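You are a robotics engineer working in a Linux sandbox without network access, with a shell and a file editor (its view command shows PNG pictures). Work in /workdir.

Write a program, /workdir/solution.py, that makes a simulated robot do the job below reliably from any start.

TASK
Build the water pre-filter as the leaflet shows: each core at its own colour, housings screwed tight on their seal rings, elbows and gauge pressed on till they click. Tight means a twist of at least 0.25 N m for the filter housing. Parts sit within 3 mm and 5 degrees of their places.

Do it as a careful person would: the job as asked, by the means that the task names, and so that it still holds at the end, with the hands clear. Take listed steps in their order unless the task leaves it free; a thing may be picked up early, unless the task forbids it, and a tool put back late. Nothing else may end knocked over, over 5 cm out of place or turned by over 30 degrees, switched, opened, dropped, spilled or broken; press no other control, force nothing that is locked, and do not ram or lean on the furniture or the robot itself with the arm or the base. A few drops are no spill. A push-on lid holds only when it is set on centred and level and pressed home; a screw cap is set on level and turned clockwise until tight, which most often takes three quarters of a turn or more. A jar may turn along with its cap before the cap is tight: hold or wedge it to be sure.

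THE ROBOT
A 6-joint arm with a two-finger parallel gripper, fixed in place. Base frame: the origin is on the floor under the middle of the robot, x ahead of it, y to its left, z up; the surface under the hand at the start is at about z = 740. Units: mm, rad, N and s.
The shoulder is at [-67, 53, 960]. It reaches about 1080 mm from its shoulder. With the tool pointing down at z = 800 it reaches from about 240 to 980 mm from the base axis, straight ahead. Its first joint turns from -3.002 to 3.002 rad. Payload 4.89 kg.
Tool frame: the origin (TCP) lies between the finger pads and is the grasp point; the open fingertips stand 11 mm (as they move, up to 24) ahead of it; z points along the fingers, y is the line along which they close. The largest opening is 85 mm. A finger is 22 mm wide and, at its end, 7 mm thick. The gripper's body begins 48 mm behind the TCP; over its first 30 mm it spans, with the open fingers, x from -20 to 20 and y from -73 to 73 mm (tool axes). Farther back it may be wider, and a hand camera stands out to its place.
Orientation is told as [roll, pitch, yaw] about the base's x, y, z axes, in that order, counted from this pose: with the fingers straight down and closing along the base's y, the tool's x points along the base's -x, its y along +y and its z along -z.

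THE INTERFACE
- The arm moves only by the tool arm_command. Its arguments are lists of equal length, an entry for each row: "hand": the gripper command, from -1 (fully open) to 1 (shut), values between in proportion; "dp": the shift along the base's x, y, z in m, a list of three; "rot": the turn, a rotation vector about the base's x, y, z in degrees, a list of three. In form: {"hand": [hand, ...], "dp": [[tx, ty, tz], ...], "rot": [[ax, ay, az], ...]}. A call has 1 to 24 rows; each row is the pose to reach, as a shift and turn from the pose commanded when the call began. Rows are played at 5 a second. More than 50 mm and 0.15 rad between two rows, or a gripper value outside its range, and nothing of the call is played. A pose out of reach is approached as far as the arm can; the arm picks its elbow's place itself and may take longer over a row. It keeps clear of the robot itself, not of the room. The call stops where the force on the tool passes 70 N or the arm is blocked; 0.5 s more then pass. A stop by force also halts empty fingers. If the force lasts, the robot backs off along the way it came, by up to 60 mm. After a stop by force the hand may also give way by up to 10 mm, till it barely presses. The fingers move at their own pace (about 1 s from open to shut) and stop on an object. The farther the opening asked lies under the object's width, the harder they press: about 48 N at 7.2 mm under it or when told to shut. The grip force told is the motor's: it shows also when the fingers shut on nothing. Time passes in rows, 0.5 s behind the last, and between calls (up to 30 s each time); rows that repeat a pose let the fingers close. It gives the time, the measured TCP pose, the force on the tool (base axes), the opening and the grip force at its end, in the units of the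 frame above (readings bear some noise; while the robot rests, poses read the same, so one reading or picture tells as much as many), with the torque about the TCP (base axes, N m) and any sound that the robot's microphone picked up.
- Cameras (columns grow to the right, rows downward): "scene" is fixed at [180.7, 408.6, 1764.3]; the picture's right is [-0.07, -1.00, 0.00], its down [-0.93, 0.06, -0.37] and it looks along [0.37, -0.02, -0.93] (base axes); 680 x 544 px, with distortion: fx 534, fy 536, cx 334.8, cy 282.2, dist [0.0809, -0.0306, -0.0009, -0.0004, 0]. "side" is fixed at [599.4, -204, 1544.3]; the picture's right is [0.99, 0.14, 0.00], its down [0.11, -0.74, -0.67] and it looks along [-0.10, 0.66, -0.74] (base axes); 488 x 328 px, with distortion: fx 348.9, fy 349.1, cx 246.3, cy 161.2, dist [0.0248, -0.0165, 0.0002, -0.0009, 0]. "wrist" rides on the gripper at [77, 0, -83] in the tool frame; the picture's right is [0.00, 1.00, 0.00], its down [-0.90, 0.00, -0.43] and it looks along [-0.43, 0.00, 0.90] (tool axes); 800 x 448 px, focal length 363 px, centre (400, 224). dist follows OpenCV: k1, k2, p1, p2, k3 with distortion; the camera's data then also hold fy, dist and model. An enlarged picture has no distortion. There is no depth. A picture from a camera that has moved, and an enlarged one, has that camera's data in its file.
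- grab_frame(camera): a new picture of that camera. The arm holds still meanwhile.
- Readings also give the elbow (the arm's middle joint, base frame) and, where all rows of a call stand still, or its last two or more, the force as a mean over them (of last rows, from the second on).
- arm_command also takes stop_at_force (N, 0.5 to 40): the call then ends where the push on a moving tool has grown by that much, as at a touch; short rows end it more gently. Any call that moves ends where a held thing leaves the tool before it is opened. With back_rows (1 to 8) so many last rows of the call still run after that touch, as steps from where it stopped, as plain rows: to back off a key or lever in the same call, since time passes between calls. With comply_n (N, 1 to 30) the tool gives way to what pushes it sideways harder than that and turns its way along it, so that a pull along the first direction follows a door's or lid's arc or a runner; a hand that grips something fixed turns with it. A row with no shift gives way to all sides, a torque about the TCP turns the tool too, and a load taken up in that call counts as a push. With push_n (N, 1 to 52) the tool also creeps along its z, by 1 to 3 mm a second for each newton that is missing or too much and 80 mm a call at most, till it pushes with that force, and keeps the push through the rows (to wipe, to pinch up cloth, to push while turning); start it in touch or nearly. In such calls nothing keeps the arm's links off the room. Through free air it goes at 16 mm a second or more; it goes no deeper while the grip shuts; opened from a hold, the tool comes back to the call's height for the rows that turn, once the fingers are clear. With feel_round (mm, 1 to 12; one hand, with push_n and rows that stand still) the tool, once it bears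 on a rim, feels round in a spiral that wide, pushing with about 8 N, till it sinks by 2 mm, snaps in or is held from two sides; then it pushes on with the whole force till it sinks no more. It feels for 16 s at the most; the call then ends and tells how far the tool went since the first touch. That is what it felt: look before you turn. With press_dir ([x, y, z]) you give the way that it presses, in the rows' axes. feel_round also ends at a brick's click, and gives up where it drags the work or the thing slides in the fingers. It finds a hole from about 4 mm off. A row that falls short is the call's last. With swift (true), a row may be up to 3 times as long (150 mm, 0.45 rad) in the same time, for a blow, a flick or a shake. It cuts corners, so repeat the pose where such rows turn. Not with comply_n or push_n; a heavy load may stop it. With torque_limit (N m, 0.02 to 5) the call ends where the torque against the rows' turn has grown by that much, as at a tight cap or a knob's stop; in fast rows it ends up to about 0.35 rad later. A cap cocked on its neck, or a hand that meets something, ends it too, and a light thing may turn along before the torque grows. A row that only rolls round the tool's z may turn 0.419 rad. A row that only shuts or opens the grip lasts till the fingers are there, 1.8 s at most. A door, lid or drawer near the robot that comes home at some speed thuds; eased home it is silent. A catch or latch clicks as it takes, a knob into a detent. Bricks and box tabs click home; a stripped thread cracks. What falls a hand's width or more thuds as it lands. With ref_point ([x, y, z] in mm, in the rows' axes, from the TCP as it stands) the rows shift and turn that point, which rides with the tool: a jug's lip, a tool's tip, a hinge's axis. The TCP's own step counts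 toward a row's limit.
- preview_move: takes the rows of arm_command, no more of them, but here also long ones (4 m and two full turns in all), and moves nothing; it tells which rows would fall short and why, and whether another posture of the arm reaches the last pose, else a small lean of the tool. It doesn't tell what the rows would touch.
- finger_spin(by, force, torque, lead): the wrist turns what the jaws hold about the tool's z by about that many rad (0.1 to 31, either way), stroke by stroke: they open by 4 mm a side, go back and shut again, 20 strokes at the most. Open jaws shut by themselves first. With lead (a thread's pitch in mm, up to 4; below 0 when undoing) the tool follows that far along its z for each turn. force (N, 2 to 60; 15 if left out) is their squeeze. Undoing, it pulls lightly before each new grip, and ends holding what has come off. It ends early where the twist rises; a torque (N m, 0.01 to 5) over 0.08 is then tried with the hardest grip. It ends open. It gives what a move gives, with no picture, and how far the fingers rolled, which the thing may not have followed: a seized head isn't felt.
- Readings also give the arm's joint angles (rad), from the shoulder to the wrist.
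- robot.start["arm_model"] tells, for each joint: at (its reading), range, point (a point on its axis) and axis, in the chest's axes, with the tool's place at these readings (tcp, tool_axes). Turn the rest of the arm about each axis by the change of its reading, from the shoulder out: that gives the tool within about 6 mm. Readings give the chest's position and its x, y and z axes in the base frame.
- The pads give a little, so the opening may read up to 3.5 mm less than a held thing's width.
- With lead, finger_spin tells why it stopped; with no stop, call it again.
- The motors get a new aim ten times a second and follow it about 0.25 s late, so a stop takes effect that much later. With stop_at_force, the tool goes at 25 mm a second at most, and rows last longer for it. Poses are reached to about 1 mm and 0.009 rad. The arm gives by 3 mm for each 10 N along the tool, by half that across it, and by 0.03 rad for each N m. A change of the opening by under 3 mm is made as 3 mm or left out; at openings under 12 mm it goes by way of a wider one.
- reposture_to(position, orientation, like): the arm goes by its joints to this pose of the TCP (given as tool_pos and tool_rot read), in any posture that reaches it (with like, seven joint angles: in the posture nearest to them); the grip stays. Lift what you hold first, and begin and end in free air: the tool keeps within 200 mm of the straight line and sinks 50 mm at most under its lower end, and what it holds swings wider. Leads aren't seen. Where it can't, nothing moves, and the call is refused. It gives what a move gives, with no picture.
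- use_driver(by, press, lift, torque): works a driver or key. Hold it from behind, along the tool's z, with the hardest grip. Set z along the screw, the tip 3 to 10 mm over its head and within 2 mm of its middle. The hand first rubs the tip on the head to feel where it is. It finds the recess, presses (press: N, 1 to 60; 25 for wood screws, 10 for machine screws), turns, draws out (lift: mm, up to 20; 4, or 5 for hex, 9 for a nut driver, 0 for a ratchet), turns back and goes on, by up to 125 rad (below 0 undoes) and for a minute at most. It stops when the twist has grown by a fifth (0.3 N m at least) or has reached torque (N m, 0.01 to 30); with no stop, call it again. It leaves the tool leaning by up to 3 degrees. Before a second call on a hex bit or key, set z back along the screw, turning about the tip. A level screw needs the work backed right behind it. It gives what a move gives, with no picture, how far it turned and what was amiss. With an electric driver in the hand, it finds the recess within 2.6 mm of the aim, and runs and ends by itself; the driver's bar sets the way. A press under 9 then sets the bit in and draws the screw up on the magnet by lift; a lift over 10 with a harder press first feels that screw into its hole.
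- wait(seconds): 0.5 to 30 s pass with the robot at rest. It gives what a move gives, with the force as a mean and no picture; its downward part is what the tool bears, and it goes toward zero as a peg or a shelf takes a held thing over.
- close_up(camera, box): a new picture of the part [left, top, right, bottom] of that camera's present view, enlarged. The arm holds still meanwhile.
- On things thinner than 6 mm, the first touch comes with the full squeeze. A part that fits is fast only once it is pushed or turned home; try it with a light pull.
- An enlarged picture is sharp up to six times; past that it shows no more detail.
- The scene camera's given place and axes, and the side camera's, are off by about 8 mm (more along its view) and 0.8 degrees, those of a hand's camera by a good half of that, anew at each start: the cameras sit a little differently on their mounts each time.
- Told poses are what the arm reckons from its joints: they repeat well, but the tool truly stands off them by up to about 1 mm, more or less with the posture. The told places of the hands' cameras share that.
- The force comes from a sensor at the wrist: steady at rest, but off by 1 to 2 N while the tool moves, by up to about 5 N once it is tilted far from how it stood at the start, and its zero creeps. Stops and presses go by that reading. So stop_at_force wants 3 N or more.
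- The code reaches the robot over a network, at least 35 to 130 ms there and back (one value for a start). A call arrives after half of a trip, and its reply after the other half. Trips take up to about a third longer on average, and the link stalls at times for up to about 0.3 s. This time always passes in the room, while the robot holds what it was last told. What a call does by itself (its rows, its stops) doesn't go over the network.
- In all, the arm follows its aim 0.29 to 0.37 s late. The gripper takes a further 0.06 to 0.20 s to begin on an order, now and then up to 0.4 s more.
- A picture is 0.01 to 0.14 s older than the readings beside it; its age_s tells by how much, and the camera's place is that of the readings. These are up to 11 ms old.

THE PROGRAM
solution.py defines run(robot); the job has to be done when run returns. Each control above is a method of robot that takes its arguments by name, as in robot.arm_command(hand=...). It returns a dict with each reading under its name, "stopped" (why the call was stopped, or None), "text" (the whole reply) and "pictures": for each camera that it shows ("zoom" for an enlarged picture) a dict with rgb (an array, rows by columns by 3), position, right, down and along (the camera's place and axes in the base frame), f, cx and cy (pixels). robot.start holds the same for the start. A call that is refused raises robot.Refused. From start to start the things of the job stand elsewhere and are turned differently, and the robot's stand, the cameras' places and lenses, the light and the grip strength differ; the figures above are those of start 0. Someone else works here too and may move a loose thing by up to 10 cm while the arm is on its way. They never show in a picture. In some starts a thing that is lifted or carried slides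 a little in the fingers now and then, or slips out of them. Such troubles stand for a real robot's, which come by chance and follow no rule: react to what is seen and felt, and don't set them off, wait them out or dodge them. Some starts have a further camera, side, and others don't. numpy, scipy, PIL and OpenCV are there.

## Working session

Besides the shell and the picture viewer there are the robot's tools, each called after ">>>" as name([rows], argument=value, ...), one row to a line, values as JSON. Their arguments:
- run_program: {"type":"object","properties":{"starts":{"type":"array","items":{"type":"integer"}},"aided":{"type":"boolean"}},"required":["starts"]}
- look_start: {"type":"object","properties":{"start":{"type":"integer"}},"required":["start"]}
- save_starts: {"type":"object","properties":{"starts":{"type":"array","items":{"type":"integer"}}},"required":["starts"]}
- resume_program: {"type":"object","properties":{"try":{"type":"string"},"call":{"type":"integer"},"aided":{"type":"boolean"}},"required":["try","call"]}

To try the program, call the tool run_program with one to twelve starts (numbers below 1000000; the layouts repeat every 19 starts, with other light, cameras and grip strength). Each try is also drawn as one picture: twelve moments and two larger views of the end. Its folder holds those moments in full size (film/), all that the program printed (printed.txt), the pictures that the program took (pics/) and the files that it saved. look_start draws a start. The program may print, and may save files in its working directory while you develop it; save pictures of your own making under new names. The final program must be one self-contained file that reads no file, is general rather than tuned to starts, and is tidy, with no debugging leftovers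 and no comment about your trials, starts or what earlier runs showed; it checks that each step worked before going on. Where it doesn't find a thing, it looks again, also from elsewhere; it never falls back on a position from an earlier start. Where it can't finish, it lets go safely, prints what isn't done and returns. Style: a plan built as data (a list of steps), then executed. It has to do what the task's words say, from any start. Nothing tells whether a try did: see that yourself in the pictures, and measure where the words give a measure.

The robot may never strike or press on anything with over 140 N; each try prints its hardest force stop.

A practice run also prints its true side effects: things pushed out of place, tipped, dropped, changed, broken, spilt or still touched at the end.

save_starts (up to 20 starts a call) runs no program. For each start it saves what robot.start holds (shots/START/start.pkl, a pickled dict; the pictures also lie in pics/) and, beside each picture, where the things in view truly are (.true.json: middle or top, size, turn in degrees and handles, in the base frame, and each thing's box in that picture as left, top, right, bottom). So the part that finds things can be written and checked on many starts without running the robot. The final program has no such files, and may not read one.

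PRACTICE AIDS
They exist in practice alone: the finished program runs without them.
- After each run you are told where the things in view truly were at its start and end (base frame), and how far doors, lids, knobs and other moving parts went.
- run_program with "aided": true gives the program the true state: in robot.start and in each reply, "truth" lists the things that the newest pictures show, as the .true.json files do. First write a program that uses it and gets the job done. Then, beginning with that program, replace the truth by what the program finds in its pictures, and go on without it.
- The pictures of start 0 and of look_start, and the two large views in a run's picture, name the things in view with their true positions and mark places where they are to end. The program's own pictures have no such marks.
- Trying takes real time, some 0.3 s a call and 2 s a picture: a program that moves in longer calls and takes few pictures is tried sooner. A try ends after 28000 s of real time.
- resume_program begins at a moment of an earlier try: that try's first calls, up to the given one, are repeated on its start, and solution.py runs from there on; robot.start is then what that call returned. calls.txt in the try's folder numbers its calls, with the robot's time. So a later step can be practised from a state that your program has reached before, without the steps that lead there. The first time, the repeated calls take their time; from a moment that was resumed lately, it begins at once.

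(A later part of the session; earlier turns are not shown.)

View /workdir/v/b.png

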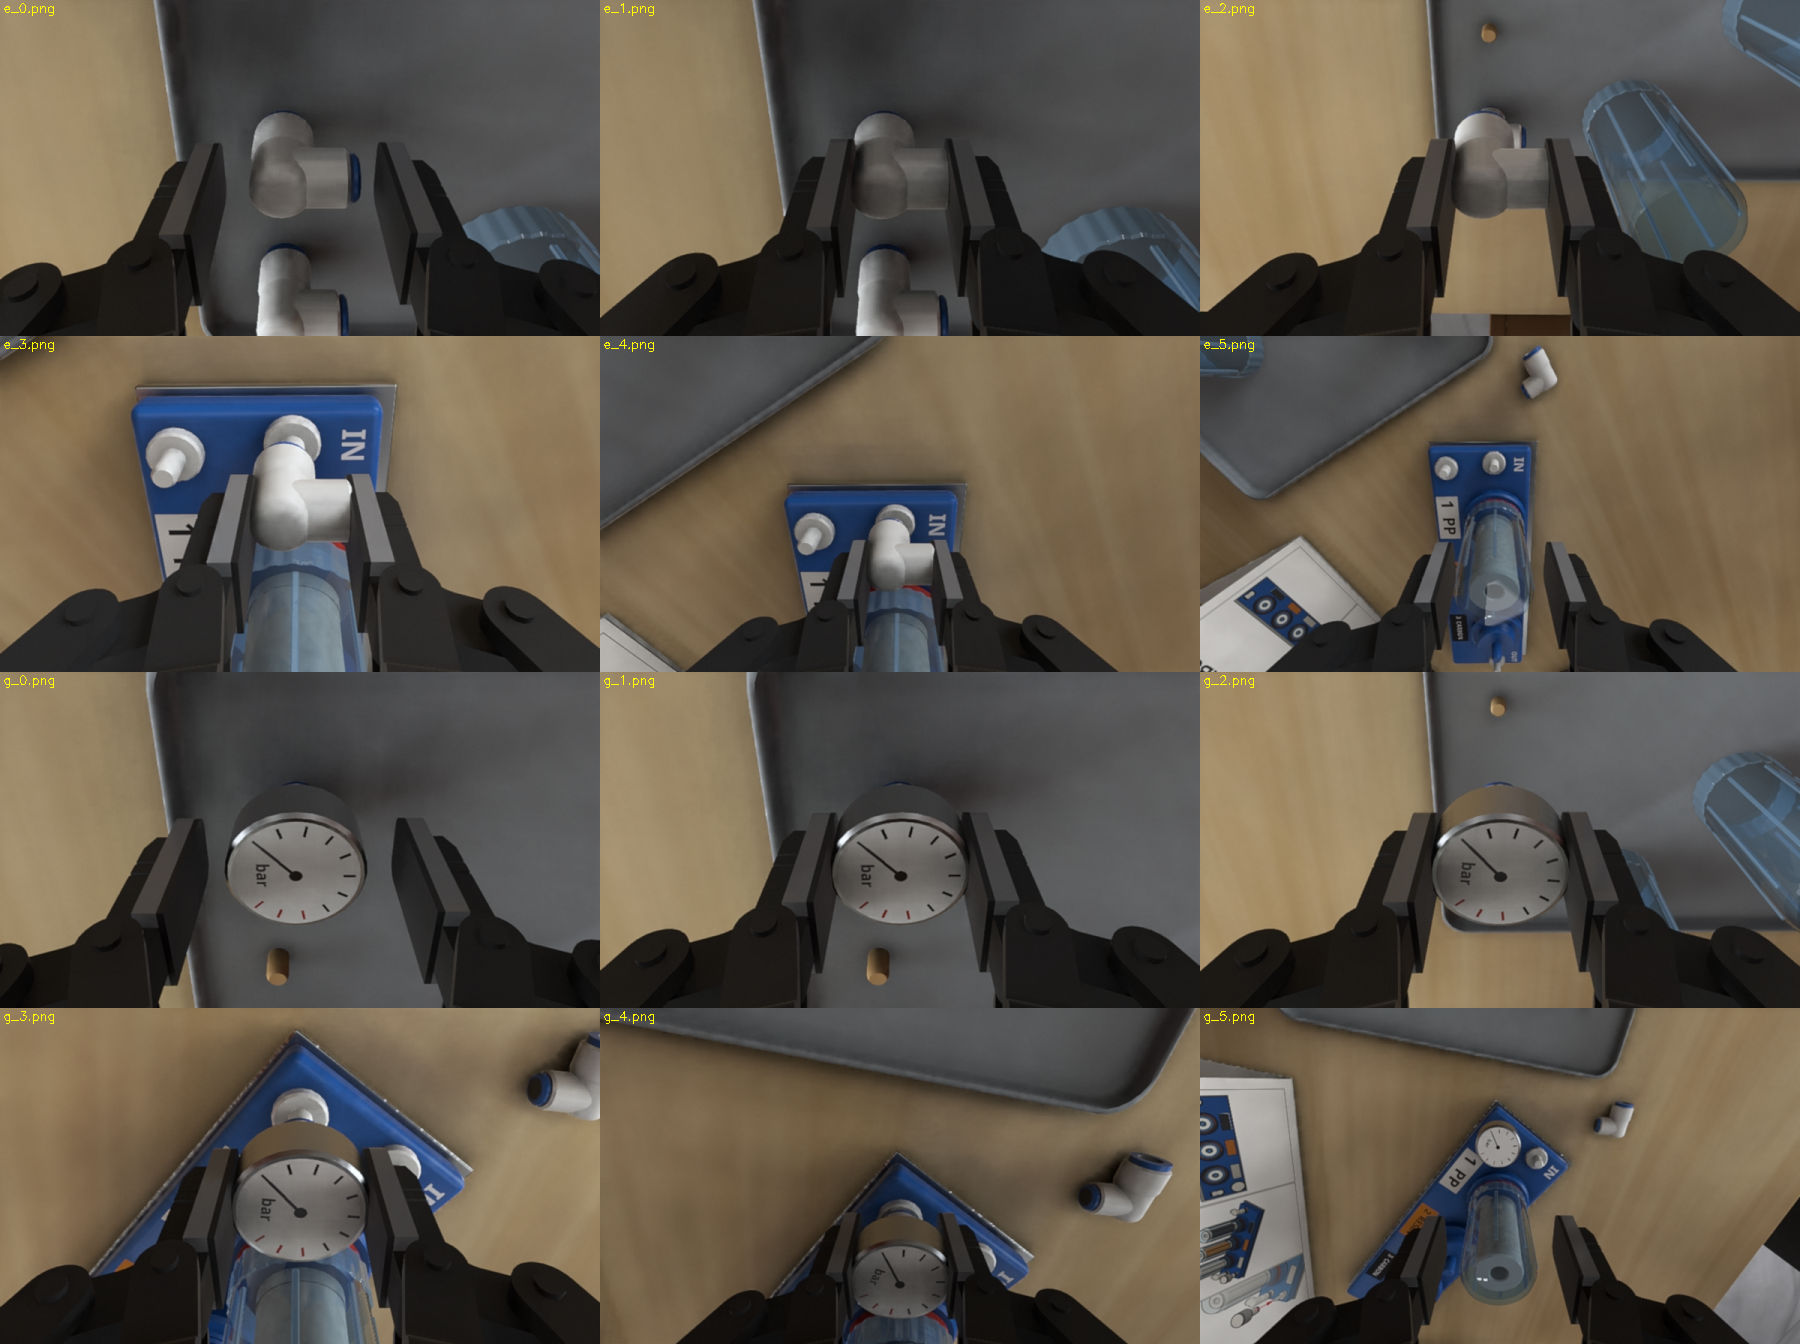

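```bash
cd /workdir && ls -la . dev runs v | head -120 && cat dev/base.py && cat dev/x16.py && cat dev/tk.py
```

```text
.:
total 40
drwxr-xr-x  8 agent agent 4096 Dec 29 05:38 .
drwxr-xr-x 22 root  root  4096 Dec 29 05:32 ..
drwxr-xr-x  2 agent agent 4096 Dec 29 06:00 dev
drwxr-xr-x  2 agent agent 4096 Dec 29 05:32 pics
drwxr-xr-x 12 agent agent 4096 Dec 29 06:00 runs
drwxr-xr-x 21 agent agent 4096 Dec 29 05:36 shots
-rw-r--r--  1 agent agent 7503 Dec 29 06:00 solution.py
drwxr-xr-x  3 agent agent 4096 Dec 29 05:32 start0
drwxr-xr-x  2 agent agent 4096 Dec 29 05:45 v

dev:
total 52
drwxr-xr-x 2 agent agent 4096 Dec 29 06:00 .
drwxr-xr-x 8 agent agent 4096 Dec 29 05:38 ..
-rw-r--r-- 1 agent agent 4353 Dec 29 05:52 base.py
-rw-r--r-- 1 agent agent  539 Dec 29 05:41 m1.py
-rw-r--r-- 1 agent agent 1462 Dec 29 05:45 m2.py
-rw-r--r-- 1 agent agent 1398 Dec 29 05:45 m3.py
-rw-r--r-- 1 agent agent 1879 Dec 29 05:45 m4.py
-rw-r--r-- 1 agent agent  571 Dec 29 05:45 m5.py
-rw-r--r-- 1 agent agent  516 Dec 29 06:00 m6.py
-rw-r--r-- 1 agent agent  652 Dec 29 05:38 mont.py
-rw-r--r-- 1 agent agent 3826 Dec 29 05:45 tk.py
-rw-r--r-- 1 agent agent  418 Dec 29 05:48 x16.py

runs:
total 48
drwxr-xr-x 12 agent agent 4096 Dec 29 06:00 .
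drwxr-xr-x  8 agent agent 4096 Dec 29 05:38 ..
drwxr-xr-x  4 agent agent 4096 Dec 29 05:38 002_start16
drwxr-xr-x  4 agent agent 4096 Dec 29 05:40 003_start16
drwxr-xr-x  4 agent agent 4096 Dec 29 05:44 004_start16
drwxr-xr-x  4 agent agent 4096 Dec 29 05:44 004_start3
drwxr-xr-x  4 agent agent 4096 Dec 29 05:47 005_start16
drwxr-xr-x  4 agent agent 4096 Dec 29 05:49 006_start16
drwxr-xr-x  4 agent agent 4096 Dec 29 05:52 007_start16
drwxr-xr-x  4 agent agent 4096 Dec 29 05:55 008_start16
drwxr-xr-x  4 agent agent 4096 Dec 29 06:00 009_start16
drwxr-xr-x  4 agent agent 4096 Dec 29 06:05 010_start16

v:
total 13236
drwxr-xr-x 2 agent agent    4096 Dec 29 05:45 .
drwxr-xr-x 8 agent agent    4096 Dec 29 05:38 ..
-rw-r--r-- 1 agent agent  792280 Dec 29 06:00 a.png
-rw-r--r-- 1 agent agent 2547944 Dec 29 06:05 b.png
-rw-r--r-- 1 agent agent     304 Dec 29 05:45 ba.npy
-rw-r--r-- 1 agent agent 3238161 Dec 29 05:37 sc0.png
-rw-r--r-- 1 agent agent 3122136 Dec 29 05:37 sc12.png
-rw-r--r-- 1 agent agent  503888 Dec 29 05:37 sc18.png
-rw-r--r-- 1 agent agent 3290773 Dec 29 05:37 sc6.png
-rw-r--r-- 1 agent agent   25578 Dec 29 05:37 truth.txt
import math
import numpy as np
import cv2
from scipy.spatial.transform import Rotation as Rot
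np.set_printoptions(precision=2, suppress=True, linewidth=160)

def save(name, pic):
    import pickle
    cv2.imwrite(name + '.png', pic['rgb'][:, :, ::-1])
    pickle.dump({k: v for k, v in pic.items() if k != 'rgb'}, open(name + '.pkl', 'wb'))

def RR(yaw, pitch=0.):
    return Rot.from_euler('z', yaw, degrees=True) * Rot.from_euler('y', -pitch, degrees=True)

class Arm:
    def __init__(s, robot, hand=-1.0):
        s.r = robot
        s.hand = hand
        s.note(robot.start)
    def note(s, o):
        s.last = o
        s.p = np.array(o['tool_pos'], float)
        s.R = Rot.from_euler('xyz', o['tool_rot'])
        j = o['joint angles']
        y = math.degrees(o['tool_rot'][2]); y0 = math.degrees(j[0] - j[6])
        s.yaw = y + 360 * round((y0 - y) / 360)
        s.pitch = -math.degrees(o['tool_rot'][1])
        return o
    def show(s, tag=''):
        o = s.last
        print(f"{tag:14s} t={o['clock']:.1f} p={o['tool_pos']} r={np.degrees(o['tool_rot'])} F={o['ft_force']} T={o['ft_torque']} op={o['opening']} g={o['grasp_force']}", {k: str(v)[:90] for k, v in o.items() if not k.startswith('stopped in') and k not in ('stops so far','mean force','text','clock','tool_pos','tool_rot','ft_force','ft_torque','opening','grasp_force','joint angles','elbow','chest position','chest axes','truth','pictures',"joints allow a turn about the tool's z of") and v is not None})
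    def cmd(s, d, rv=(0, 0, 0), n=1, hold=0, **kw):
        d = np.array(d, float); rv = np.array(rv, float)
        fr = [(i + 1) / n for i in range(n)] + [1] * hold
        return s.note(s.r.arm_command(hand=[s.hand] * len(fr), dp=[list(d * f / 1000) for f in fr], rot=[list(rv * f) for f in fr], **kw))
    def grip(s, width, rows=1):
        s.hand = float(np.clip(1 - 2 * width / 85., -1, 1))
        return s.cmd((0, 0, 0), n=rows)
    def go(s, p=None, yaw=None, pitch=0., step=45., fine=0, **kw):
        p = s.p if p is None else np.array(p, float)
        yaw = s.yaw if yaw is None else yaw
        p0, y0, q0, R0 = s.p, s.yaw, s.pitch, s.R
        n = max(1, int(math.ceil(max(np.linalg.norm(p - p0) / step, (abs(yaw - y0) + abs(pitch - q0)) / 8))))
        k = 0
        while k < n:
            m = min(20, n - k)
            fr = [(k + i + 1) / n for i in range(m)]
            o = s.r.arm_command(hand=[s.hand] * m, dp=[list((p0 + (p - p0) * f - s.p) / 1000) for f in fr],
                                rot=[list((RR(y0 + (yaw - y0) * f, q0 + (pitch - q0) * f) * s.R.inv()).as_rotvec(degrees=True)) for f in fr], **kw)
            s.note(o); k += m
            if o['stopped']:
                print('STOP', o['stopped']); return o
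        if np.linalg.norm(s.p - p) > 4 or abs(s.yaw - yaw) > 2:
            print('SHORT', p, yaw, o['text'])
        for _ in range(fine):
            if np.linalg.norm(s.p - p) < 0.2 and (RR(yaw, pitch) * s.R.inv()).magnitude() < 0.003: break
            o = s.cmd(p - s.p, (RR(yaw, pitch) * s.R.inv()).as_rotvec(degrees=True), hold=1)
        return o

CAM = np.array([-77., 0, 83])
def snap(a, name, z=1, c=None):
    robot = a.r
    if z == 1:
        o = robot.grab_frame(camera='wrist'); save(f'{name}', o['pictures']['wrist'])
    else:
        w, h = 400 / z, 224 / z
        c = c or (400, 224 - 363 * math.tan(math.radians(8)))
        cx = min(max(c[0], w), 800 - w); cy = min(max(c[1], h), 448 - h)
        o = robot.close_up(camera='wrist', box=[int(cx - w), int(cy - h), int(cx + w), int(cy + h)])
        save(f'{name}', o['pictures']['zoom'])

def view(a, name, target, yaw, pitch, dist, zooms=(3,)):
    R = RR(yaw, pitch)
    ang = math.radians(25.6 - 8)
    ray = R.apply([math.sin(ang), 0, -math.cos(ang)])
    tcp = np.array(target) - ray * dist - R.apply(CAM)
    a.go([a.p[0], a.p[1], max(a.p[2], 920)], pitch=a.pitch)
    a.go([tcp[0], tcp[1], max(tcp[2], 920)], yaw, pitch)
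    a.go(tcp, yaw, pitch)
    a.r.wait(seconds=0.5)
    for z in zooms: snap(a, f'{name}_{z}', z)

def things(o, name):
    return [t for t in o['truth'] if t['name'] == name]
def frame(t):
    M = np.array([t['centre'][0], t['centre'][1], 740.]); y = math.radians(t['yaw'])
    ex = np.array([math.cos(y), math.sin(y), 0]); ey = np.array([-ex[1], ex[0], 0])
    return lambda x, y, z: M + x * ex + y * ey + [0, 0, z]

MY = 106.16
def MP(x, y, z):
    c, s = math.cos(math.radians(MY)), math.sin(math.radians(MY))
    y += 9
    return np.array([514.77 + c * x - s * y, 515.9 + s * x + c * y, 740 + z])
def tip(o): return float(np.interp(o, [0, 7, 28, 40, 56, 70, 85], [24.1, 24.1, 23.4, 22.2, 19.7, 16.3, 11.]))
def touch(a, d, f=4, per=1.0):
    n = min(24, int(math.ceil(d / per)))
    return a.cmd((0, 0, -d), n=n, stop_at_force=f)
import pickle, cv2, numpy as np, math, json
from scipy.spatial.transform import Rotation as Rot
from scipy.optimize import least_squares
from scipy.ndimage import map_coordinates
np.set_printoptions(precision=2, suppress=True, linewidth=160)
def load(n):
    d = pickle.load(open(n + '.pkl', 'rb')); d['rgb'] = cv2.imread(n + '.png')[:, :, ::-1].copy(); return d
def loadj(n):
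    d = json.load(open(n + '.json')); d['rgb'] = cv2.imread(n + '.png')[:, :, ::-1].copy()
    for k in ('position','right','down','along'): d[k]=np.array(d[k],float)
    return d
def cam(p, fix=np.zeros(6)):
    A = np.array([p['right'], p['down'], p['along']]).T
    u, _, vt = np.linalg.svd(A); A = u @ vt
    return np.array(p['position']) + A @ fix[:3], A @ Rot.from_rotvec(np.radians(fix[3:6])).as_matrix()
def proj(p, X, fix=np.zeros(6)):
    c, A = cam(p, fix); q = (np.asarray(X, float) - c) @ A
    return np.stack([p['f'] * q[..., 0] / q[..., 2] + p['cx'] - .5, p.get('fy', p['f']) * q[..., 1] / q[..., 2] + p['cy'] - .5], -1)
def back(p, uv, z, fix=np.zeros(6)):
    c, A = cam(p, fix); uv = np.asarray(uv, float)
    d = np.stack([(uv[..., 0] + .5 - p['cx']) / p['f'], (uv[..., 1] + .5 - p['cy']) / p.get('fy', p['f']), np.ones(uv.shape[:-1])], -1) @ A.T
    return c + d * ((z - c[2]) / d[..., 2:3])
def place(pose, X):
    c, s = math.cos(math.radians(pose[2])), math.sin(math.radians(pose[2])); X = np.asarray(X, float)
    return np.stack([pose[0] + c * X[..., 0] - s * X[..., 1], pose[1] + s * X[..., 0] + c * X[..., 1], X[..., 2] + 740], -1)
def ortho(p, pose, z, fix=np.zeros(6), xr=(-175, 175), yr=(-70, 70), res=4):
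    xs = np.arange(xr[0], xr[1], 1 / res); ys = np.arange(yr[1], yr[0], -1 / res)
    X = np.stack(list(np.meshgrid(xs, ys)) + [np.full((len(ys), len(xs)), z)], -1)
    uv = proj(p, place(pose, X), fix).astype(np.float32)
    return cv2.remap(p['rgb'], uv[..., 0], uv[..., 1], cv2.INTER_CUBIC)

def find_edges(p, chan, X, Xn, fix, reach, min_step=8):
    """X points, Xn points shifted outward; edge = strongest rise of chan outward"""
    uv = proj(p, X, fix); n = proj(p, Xn, fix) - uv; n /= np.linalg.norm(n, axis=1, keepdims=True) + 1e-9
    t = np.arange(-reach - 1, reach + 1.01, 0.5)
    S = uv[:, None] + n[:, None] * t[None, :, None]
    h, w = chan.shape
    ok = (S[..., 0].min(1) > 0) & (S[..., 0].max(1) < w - 1) & (S[..., 1].min(1) > 0) & (S[..., 1].max(1) < h - 1)
    v = map_coordinates(chan, [S[..., 1], S[..., 0]], order=1, mode='nearest')
    g = v[:, 4:] - v[:, :-4]; tt = t[2:-2]
    k = np.clip(g.argmax(1), 1, g.shape[1] - 2); i = np.arange(len(k))
    a, b, c = g[i, k - 1], g[i, k], g[i, k + 1]
    off = np.clip(0.5 * (a - c) / np.minimum(a - 2 * b + c, -1e-6), -1, 1)
    ok &= (b > min_step) & (b >= a) & (b >= c)
    return uv + n * (tt[k] + off * .5)[:, None], n, ok
def rect(cx, cy, w, h, z, n=8):
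    P, N = [], []
    for s in np.linspace(-.42, .42, n * 2):
        P += [(cx + s * w, cy + h / 2, z), (cx + s * w, cy - h / 2, z)]; N += [(0, 1, 0), (0, -1, 0)]
    for s in np.linspace(-.38, .38, n):
        P += [(cx + w / 2, cy + s * h, z), (cx - w / 2, cy + s * h, z)]; N += [(1, 0, 0), (-1, 0, 0)]
    return np.array(P), np.array(N, float)
def circ(cx, cy, r, z, n=48):
    a = np.arange(n) * 2 * np.pi / n; N = np.stack([np.cos(a), np.sin(a), 0 * a], 1)
    return np.array([cx, cy, z]) + r * N, N

def hull(p, pose, c, prof, fix, n=48):
    """silhouette points of a convex solid of revolution, in local coordinates"""
    P=[circ(c[0],c[1],r,z,n) for r,z in prof]; N=P[0][1]; P=np.array([a for a,_ in P])
    uv=proj(p,place(pose,P),fix); nn=proj(p,place(pose,P[0]+N*.2),fix)-uv[0]
    t=np.roll(uv[0],-1,0)-np.roll(uv[0],1,0); nrm=np.stack([t[:,1],-t[:,0]],1); nrm*=np.sign((nrm*nn).sum(1))[:,None]
    k=(uv*nrm[None]).sum(2).argmax(0)
    return P[k,np.arange(n)],N
```

```bash
cd /workdir && cat dev/m2.py && cat solution.py | tail -80 && head -60 v/truth.txt
```

```text
from tk import *
import glob
sets={16:([f[:-4] for f in sorted(glob.glob('runs/004_start16/top*.pkl')+glob.glob('runs/004_start16/near*.pkl')+glob.glob('runs/003_start16/top*.pkl'))],(516,517,106)),
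      3:([f[:-4] for f in sorted(glob.glob('runs/004_start3/top*.pkl')+glob.glob('runs/004_start3/near*.pkl'))],(396,450,-113))}
V=[]
for k,(s,(fs,pose)) in enumerate(sets.items()):
    for f in fs:
        p=load(f); im=cv2.GaussianBlur(p['rgb'].astype(np.float32),(0,0),.7); V.append((k,f,p,im[...,2]-im[...,0]))
def model(g):
    sp,w,h,z=g
    L=[rect(i*sp,-40,w,h,z) for i in (-1,0,1)]
    return np.vstack([l[0] for l in L]),np.vstack([l[1] for l in L])
x=np.r_[85,52,23,22, 516,517,106,np.zeros(6), 396,450,-113,np.zeros(6)].astype(float)
for it,reach in enumerate([14,10,6,4,3,3]):
    P,N=model(x[:4]); O=[]
    for k,f,p,ch in V:
        q=x[4+9*k:13+9*k]
        O.append(find_edges(p,ch,place(q[:3],P),place(q[:3],P+N*.2),q[3:],reach*(p['f']/363 if it<3 else 1),15))
    def res(x,split=False):
        P,N=model(x[:4]); R=[]
        for (k,f,p,ch),(uv,n,ok) in zip(V,O):
            q=x[4+9*k:13+9*k]
            R.append(((proj(p,place(q[:3],P),q[3:])-uv)*n).sum(1)[ok]*363/p['f'])
        return R if split else np.r_[np.concatenate(R),(x[3]-22)*.3]
    x=least_squares(res,x,loss='cauchy',f_scale=max(.3,reach/8)).x
    print(x[:4],x[4:13],x[13:])
for v,r in zip(V,res(x,True)): print(v[1],len(r),np.median(abs(r)).round(2))
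np.save('v/ba.npy',x)
    ray = R.apply([math.sin(ang), 0, -math.cos(ang)])
    tcp = np.array(target) - ray * dist - R.apply(CAM)
    a.go([a.p[0], a.p[1], max(a.p[2], 920)], pitch=a.pitch)
    a.go([tcp[0], tcp[1], max(tcp[2], 920)], yaw, pitch)
    a.go(tcp, yaw, pitch)
    a.r.wait(seconds=0.5)
    for z in zooms: snap(a, f'{name}_{z}', z)

def things(o, name):
    return [t for t in o['truth'] if t['name'] == name]
def frame(t):
    M = np.array([t['centre'][0], t['centre'][1], 740.]); y = math.radians(t['yaw'])
    ex = np.array([math.cos(y), math.sin(y), 0]); ey = np.array([-ex[1], ex[0], 0])
    return lambda x, y, z: M + x * ex + y * ey + [0, 0, z]

MY = 106.16
def MP(x, y, z):
    c, s = math.cos(math.radians(MY)), math.sin(math.radians(MY))
    y += 9
    return np.array([514.77 + c * x - s * y, 515.9 + s * x + c * y, 740 + z])
def tip(o): return float(np.interp(o, [0, 7, 28, 40, 56, 70, 85], [24.1, 24.1, 23.4, 22.2, 19.7, 16.3, 11.]))
def touch(a, d, f=4, per=1.0):
    n = min(24, int(math.ceil(d / per)))
    return a.cmd((0, 0, -d), n=n, stop_at_force=f)

def tr(robot, n=None):
    o = robot.grab_frame(camera='wrist'); print([(t['name'][-8:], t['centre'], t['yaw'], t['tilt'], t['foot_top_z']) for t in o['truth'] if 'elbow' in t['name'] or 'gauge' in t['name'] or 'manif' in t['name']])
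    if n: save(n, o['pictures']['wrist'])
    return o
def ey(yaw): return np.array([-math.sin(math.radians(yaw)), math.cos(math.radians(yaw)), 0])
def run(robot):
    a = Arm(robot, hand=1 - 136 / 85)
    Z = lambda n: snap(a, n, 1.5, (400, 300))
    E = np.array([690.5, 213.5, 0])
    a.grip(45)
    a.go(E + [0, 0, 940], -44)
    a.go(E + [0, 0, 778 - 16 + tip(29)], -44); a.show('at'); Z('e_0')
    a.grip(15); a.show('grip'); Z('e_1')
    a.go(E + [0, 0, 900], -44); Z('e_2'); tr(robot)
    N = MP(-143, 0, 0) + [0.5, -0.7, -740] + 4.5 * ey(106)
    z0 = 740 + 34 - 16 + tip(29)
    a.go(N + [0, 0, 920], 106)
    a.go(N + [0, 0, z0 + 45], 106, step=20); a.show('over'); Z('e_3')
    for i in range(3):
        o = touch(a, 8, 4, .4); a.show('down'); print('bottom', a.p[2] - z0)
        if o['stopped']: break
    for i in range(12):
        o = a.cmd((0, 0, -1.5), n=3, hold=1); a.show('press'); print('bottom', a.p[2] - z0)
        if o['ft_force'][2] > 45 or 'click' in o['text']: break
    print(o['text']); tr(robot, 'e_4')
    for i in range(12):
        o = a.cmd((0, 0, max(1.5, o['ft_force'][2] * .3)), n=3, hold=1); a.show('pull'); print('bottom', a.p[2] - z0)
        if o['ft_force'][2] < -3: break
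    a.grip(40); a.go(N + [0, 0, 940], 106); tr(robot, 'e_5')
    G = np.array([638.5, 267.5, 0])
    a.grip(55)
    a.go(G + [0, 0, 940], -44)
    a.go(G + [0, 0, 780 - 17 + tip(38)], -44); a.show('at'); Z('g_0')
    a.grip(25); a.show('grip'); Z('g_1')
    a.go(G + [0, 0, 900], -44); Z('g_2'); tr(robot)
    N = MP(-138, -46, 0) + [0.5, -0.7, -740]
    z0 = 740 + 36 - 17 + tip(38)
    a.go(N + [0, 0, 920], 146)
    a.go(N + [0, 0, z0 + 45], 146, step=20); a.show('over'); Z('g_3')
    for i in range(3):
        o = touch(a, 8, 4, .4); a.show('down'); print('bottom', a.p[2] - z0)
        if o['stopped']: break
    for i in range(1):
        o = a.cmd((0, 0, 0), n=20, push_n=46); a.show('press'); print('bottom', a.p[2] - z0)
    print(o['text']); tr(robot, 'g_4')
    for i in range(12):
        o = a.cmd((0, 0, max(1.5, o['ft_force'][2] * .3)), n=3, hold=1); a.show('pull'); print('bottom', a.p[2] - z0)
        if o['ft_force'][2] < -3: break
    a.grip(48); a.go(N + [0, 0, 940], 146); tr(robot, 'g_5')
    B = np.array([528.8, 434.3, 0])
    a.grip(68); a.go(B + [0, 0, 940], 100); a.go(B + [0, 0, 872], 100); a.grip(40)
    for i in range(14):
        o = a.cmd((0, 0, 0), (0, 0, -1), n=2, hold=2); a.show('more')
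    tr(robot)
    a.grip(68); a.go(B + [0, 0, 940])
--- 0 [134.5, 530.5, 1081.6] [0.0, 0.0, 0.0] [1.178, 0.073, 0.0, 1.651, 1.724, 1.571, 1.178] [-0.2, -0.3, 960.0] ['scene', 'wrist', 'side'] [ 180.7  408.6 1764.3] 363.1 (448, 800, 3)
    ('black filter core', (386.0, 687.0, 786.0)) [36.0, 34.0, 85.0] -31.0 [744.0, 829.0]
    ('elbow fitting', (717.0, 187.0, 761.0)) [20.0, 29.0, 34.0] -45.0 [744.0, 778.0]
    ('elbow fitting', (760.0, 145.0, 761.0)) [20.0, 29.0, 34.0] -45.0 [744.0, 778.0]
    ('filter core tray', (311.0, 708.0, 748.0)) [240.0, 300.0, 16.0] -31.0 [740.0, 756.0]
    ('filter housing', (714.0, 311.0, 794.0)) [57.0, 57.0, 101.0] -45.0 [744.0, 845.0]
    ('filter housing', (820.0, 205.0, 794.0)) [57.0, 57.0, 101.0] -45.0 [744.0, 845.0]
    ('filter housing', (820.0, 311.0, 794.0)) [57.0, 57.0, 101.0] -45.0 [744.0, 845.0]
    ('filter manifold', (556.0, 403.0, 774.0)) [320.0, 110.0, 68.0] 65.0 [740.0, 808.0]
    ('orange filter core', (322.0, 726.0, 786.0)) [36.0, 34.0, 85.0] -31.0 [744.0, 829.0]
    ('pressure gauge', (666.0, 242.0, 762.0)) [38.0, 38.0, 36.0] -45.0 [744.0, 780.0]
    ('seal ring', (196.0, 662.0, 754.0)) [56.0, 56.0, 5.0] -31.0 [752.0, 757.0]
    ('seal ring', (260.0, 623.0, 754.0)) [56.0, 56.0, 5.0] -31.0 [752.0, 757.0]
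    ('seal ring', (324.0, 584.0, 754.0)) [56.0, 56.0, 5.0] -31.0 [752.0, 757.0]
    ('white filter core', (258.0, 764.0, 786.0)) [36.0, 34.0, 85.0] -31.0 [744.0, 829.0]
--- 1 [261.1, 503.7, 1083.7] [0.002, 0.0, 0.0] [0.941, 0.089, 0.0, 1.63, 1.719, 1.571, 0.941] [-0.0, -0.0, 960.0] ['scene', 'wrist', 'side'] [  39.4  438.6 2112.7] 363.1 (448, 800, 3)
    ('black filter core', (366.0, 733.0, 786.0)) [36.0, 34.0, 85.0] -51.0 [744.0, 829.0]
    ('elbow fitting', (717.0, 258.0, 761.0)) [20.0, 29.0, 34.0] -45.0 [744.0, 778.0]
    ('elbow fitting', (760.0, 215.0, 761.0)) [20.0, 29.0, 34.0] -45.0 [744.0, 778.0]
    ('filter core tray', (303.0, 779.0, 748.0)) [240.0, 300.0, 16.0] -51.0 [740.0, 756.0]
    ('filter housing', (714.0, 382.0, 794.0)) [57.0, 57.0, 101.0] -45.0 [744.0, 845.0]
    ('filter housing', (820.0, 276.0, 794.0)) [57.0, 57.0, 101.0] -45.0 [744.0, 845.0]
    ('filter housing', (820.0, 382.0, 794.0)) [57.0, 57.0, 101.0] -45.0 [744.0, 845.0]
    ('filter manifold', (542.0, 538.0, 774.0)) [320.0, 110.0, 68.0] 15.0 [740.0, 808.0]
    ('orange filter core', (319.0, 792.0, 786.0)) [36.0, 34.0, 85.0] -51.0 [744.0, 829.0]
    ('pressure gauge', (666.0, 313.0, 762.0)) [38.0, 38.0, 36.0] -45.0 [744.0, 780.0]
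    ('seal ring', (178.0, 775.0, 754.0)) [56.0, 56.0, 5.0] -51.0 [752.0, 757.0]
    ('seal ring', (225.0, 717.0, 754.0)) [56.0, 56.0, 5.0] -51.0 [752.0, 757.0]
    ('seal ring', (272.0, 658.0, 754.0)) [56.0, 56.0, 5.0] -51.0 [752.0, 757.0]
    ('white filter core', (272.0, 850.0, 786.0)) [36.0, 34.0, 85.0] -51.0 [744.0, 829.0]
--- 2 [14.9, 489.9, 1042.2] [-0.002, 0.0, 0.0] [1.388, -0.012, 0.0, 1.843, 1.829, 1.571, 1.386] [0.0, -0.2, 960.1] ['scene', 'wrist', 'side'] [ 154.4  582.7 1788.7] 363.1 (448, 800, 3)
    ('black filter core', (413.0, 754.0, 786.0)) [36.0, 34.0, 85.0] -49.0 [744.0, 829.0]
    ('elbow fitting', (760.0, 275.0, 761.0)) [20.0, 29.0, 34.0] -44.0 [744.0, 778.0]
    ('elbow fitting', (803.0, 233.0, 761.0)) [20.0, 29.0, 34.0] -44.0 [744.0, 778.0]
    ('filter housing', (756.0, 399.0, 794.0)) [57.0, 57.0, 101.0] -44.0 [744.0, 845.0]
    ('filter housing', (862.0, 400.0, 794.0)) [57.0, 57.0, 101.0] -44.0 [744.0, 845.0]
    ('filter housing', (863.0, 294.0, 794.0)) [57.0, 57.0, 101.0] -44.0 [744.0, 845.0]
    ('filter manifold', (513.0, 553.0, 774.0)) [320.0, 110.0, 68.0] -167.0 [740.0, 808.0]
    ('orange filter core', (364.0, 811.0, 786.0)) [36.0, 34.0, 85.0] -49.0 [744.0, 829.0]
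    ('pressure gauge', (708.0, 329.0, 762.0)) [38.0, 38.0, 36.0] -44.0 [744.0, 780.0]
    ('seal ring', (224.0, 789.0, 754.0)) [56.0, 56.0, 5.0] -49.0 [752.0, 757.0]
    ('seal ring', (273.0, 732.0, 754.0)) [56.0, 56.0, 5.0] -49.0 [752.0, 757.0]
    ('seal ring', (322.0, 675.0, 754.0)) [56.0, 56.0, 5.0] -49.0 [752.0, 757.0]
    ('white filter core', (315.0, 867.0, 786.0)) [36.0, 34.0, 85.0] -49.0 [744.0, 829.0]
--- 3 [201.9, 441.0, 1091.0] [0.0, 0.0, 0.0] [0.965, -0.108, 0.0, 1.805, 1.698, 1.571, 0.965] [0.1, -0.0, 959.9] ['scene', 'wrist', 'side'] [ 248.8  371.2 1808.8] 363.1 (448, 800, 3)
    ('black filter core', (263.0, 716.0, 786.0)) [36.0, 34.0, 85.0] -53.0 [744.0, 829.0]
    ('elbow fitting', (576.0, 258.0, 761.0)) [20.0, 29.0, 34.0] -45.0 [744.0, 778.0]
    ('elbow fitting', (618.0, 215.0, 761.0)) [20.0, 29.0, 34.0] -45.0 [744.0, 778.0]
    ('filter housing', (573.0, 382.0, 794.0)) [57.0, 57.0, 101.0] -45.0 [744.0, 845.0]
    ('filter housing', (679.0, 276.0, 794.0)) [57.0, 57.0, 101.0] -45.0 [744.0, 845.0]
    ('filter housing', (679.0, 382.0, 794.0)) [57.0, 57.0, 101.0] -45.0 [744.0, 845.0]
    ('filter manifold', (396.0, 450.0, 774.0)) [320.0, 110.0, 68.0] -113.0 [740.0, 808.0]
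    ('orange filter core', (218.0, 776.0, 786.0)) [36.0, 34.0, 85.0] -53.0 [744.0, 829.0]
    ('pressure gauge', (525.0, 313.0, 762.0)) [38.0, 38.0, 36.0] -45.0 [744.0, 780.0]
    ('seal ring', (77.0, 765.0, 754.0)) [56.0, 56.0, 5.0] -53.0 [752.0, 757.0]
    ('seal ring', (122.0, 705.0, 754.0)) [56.0, 56.0, 5.0] -53.0 [752.0, 757.0]
    ('seal ring', (166.0, 645.0, 754.0)) [56.0, 56.0, 5.0] -53.0 [752.0, 757.0]
    ('white filter core', (173.0, 837.0, 786.0)) [36.0, 34.0, 85.0] -53.0 [744.0, 829.0]
--- 4 [232.8, 439.7, 996.9] [0.0, 0.0, 0.0] [0.909, -0.024, 0.0, 1.977, 1.953, 1.571, 0.909] [0.0, 0.1, 959.9] ['scene', 'wrist', 'side'] [ 287.3  300.6 1783.6] 363.1 (448, 800, 3)
    ('black filter core', (307.0, 778.0, 786.0)) [36.0, 34.0, 85.0] -48.0 [744.0, 829.0]
```

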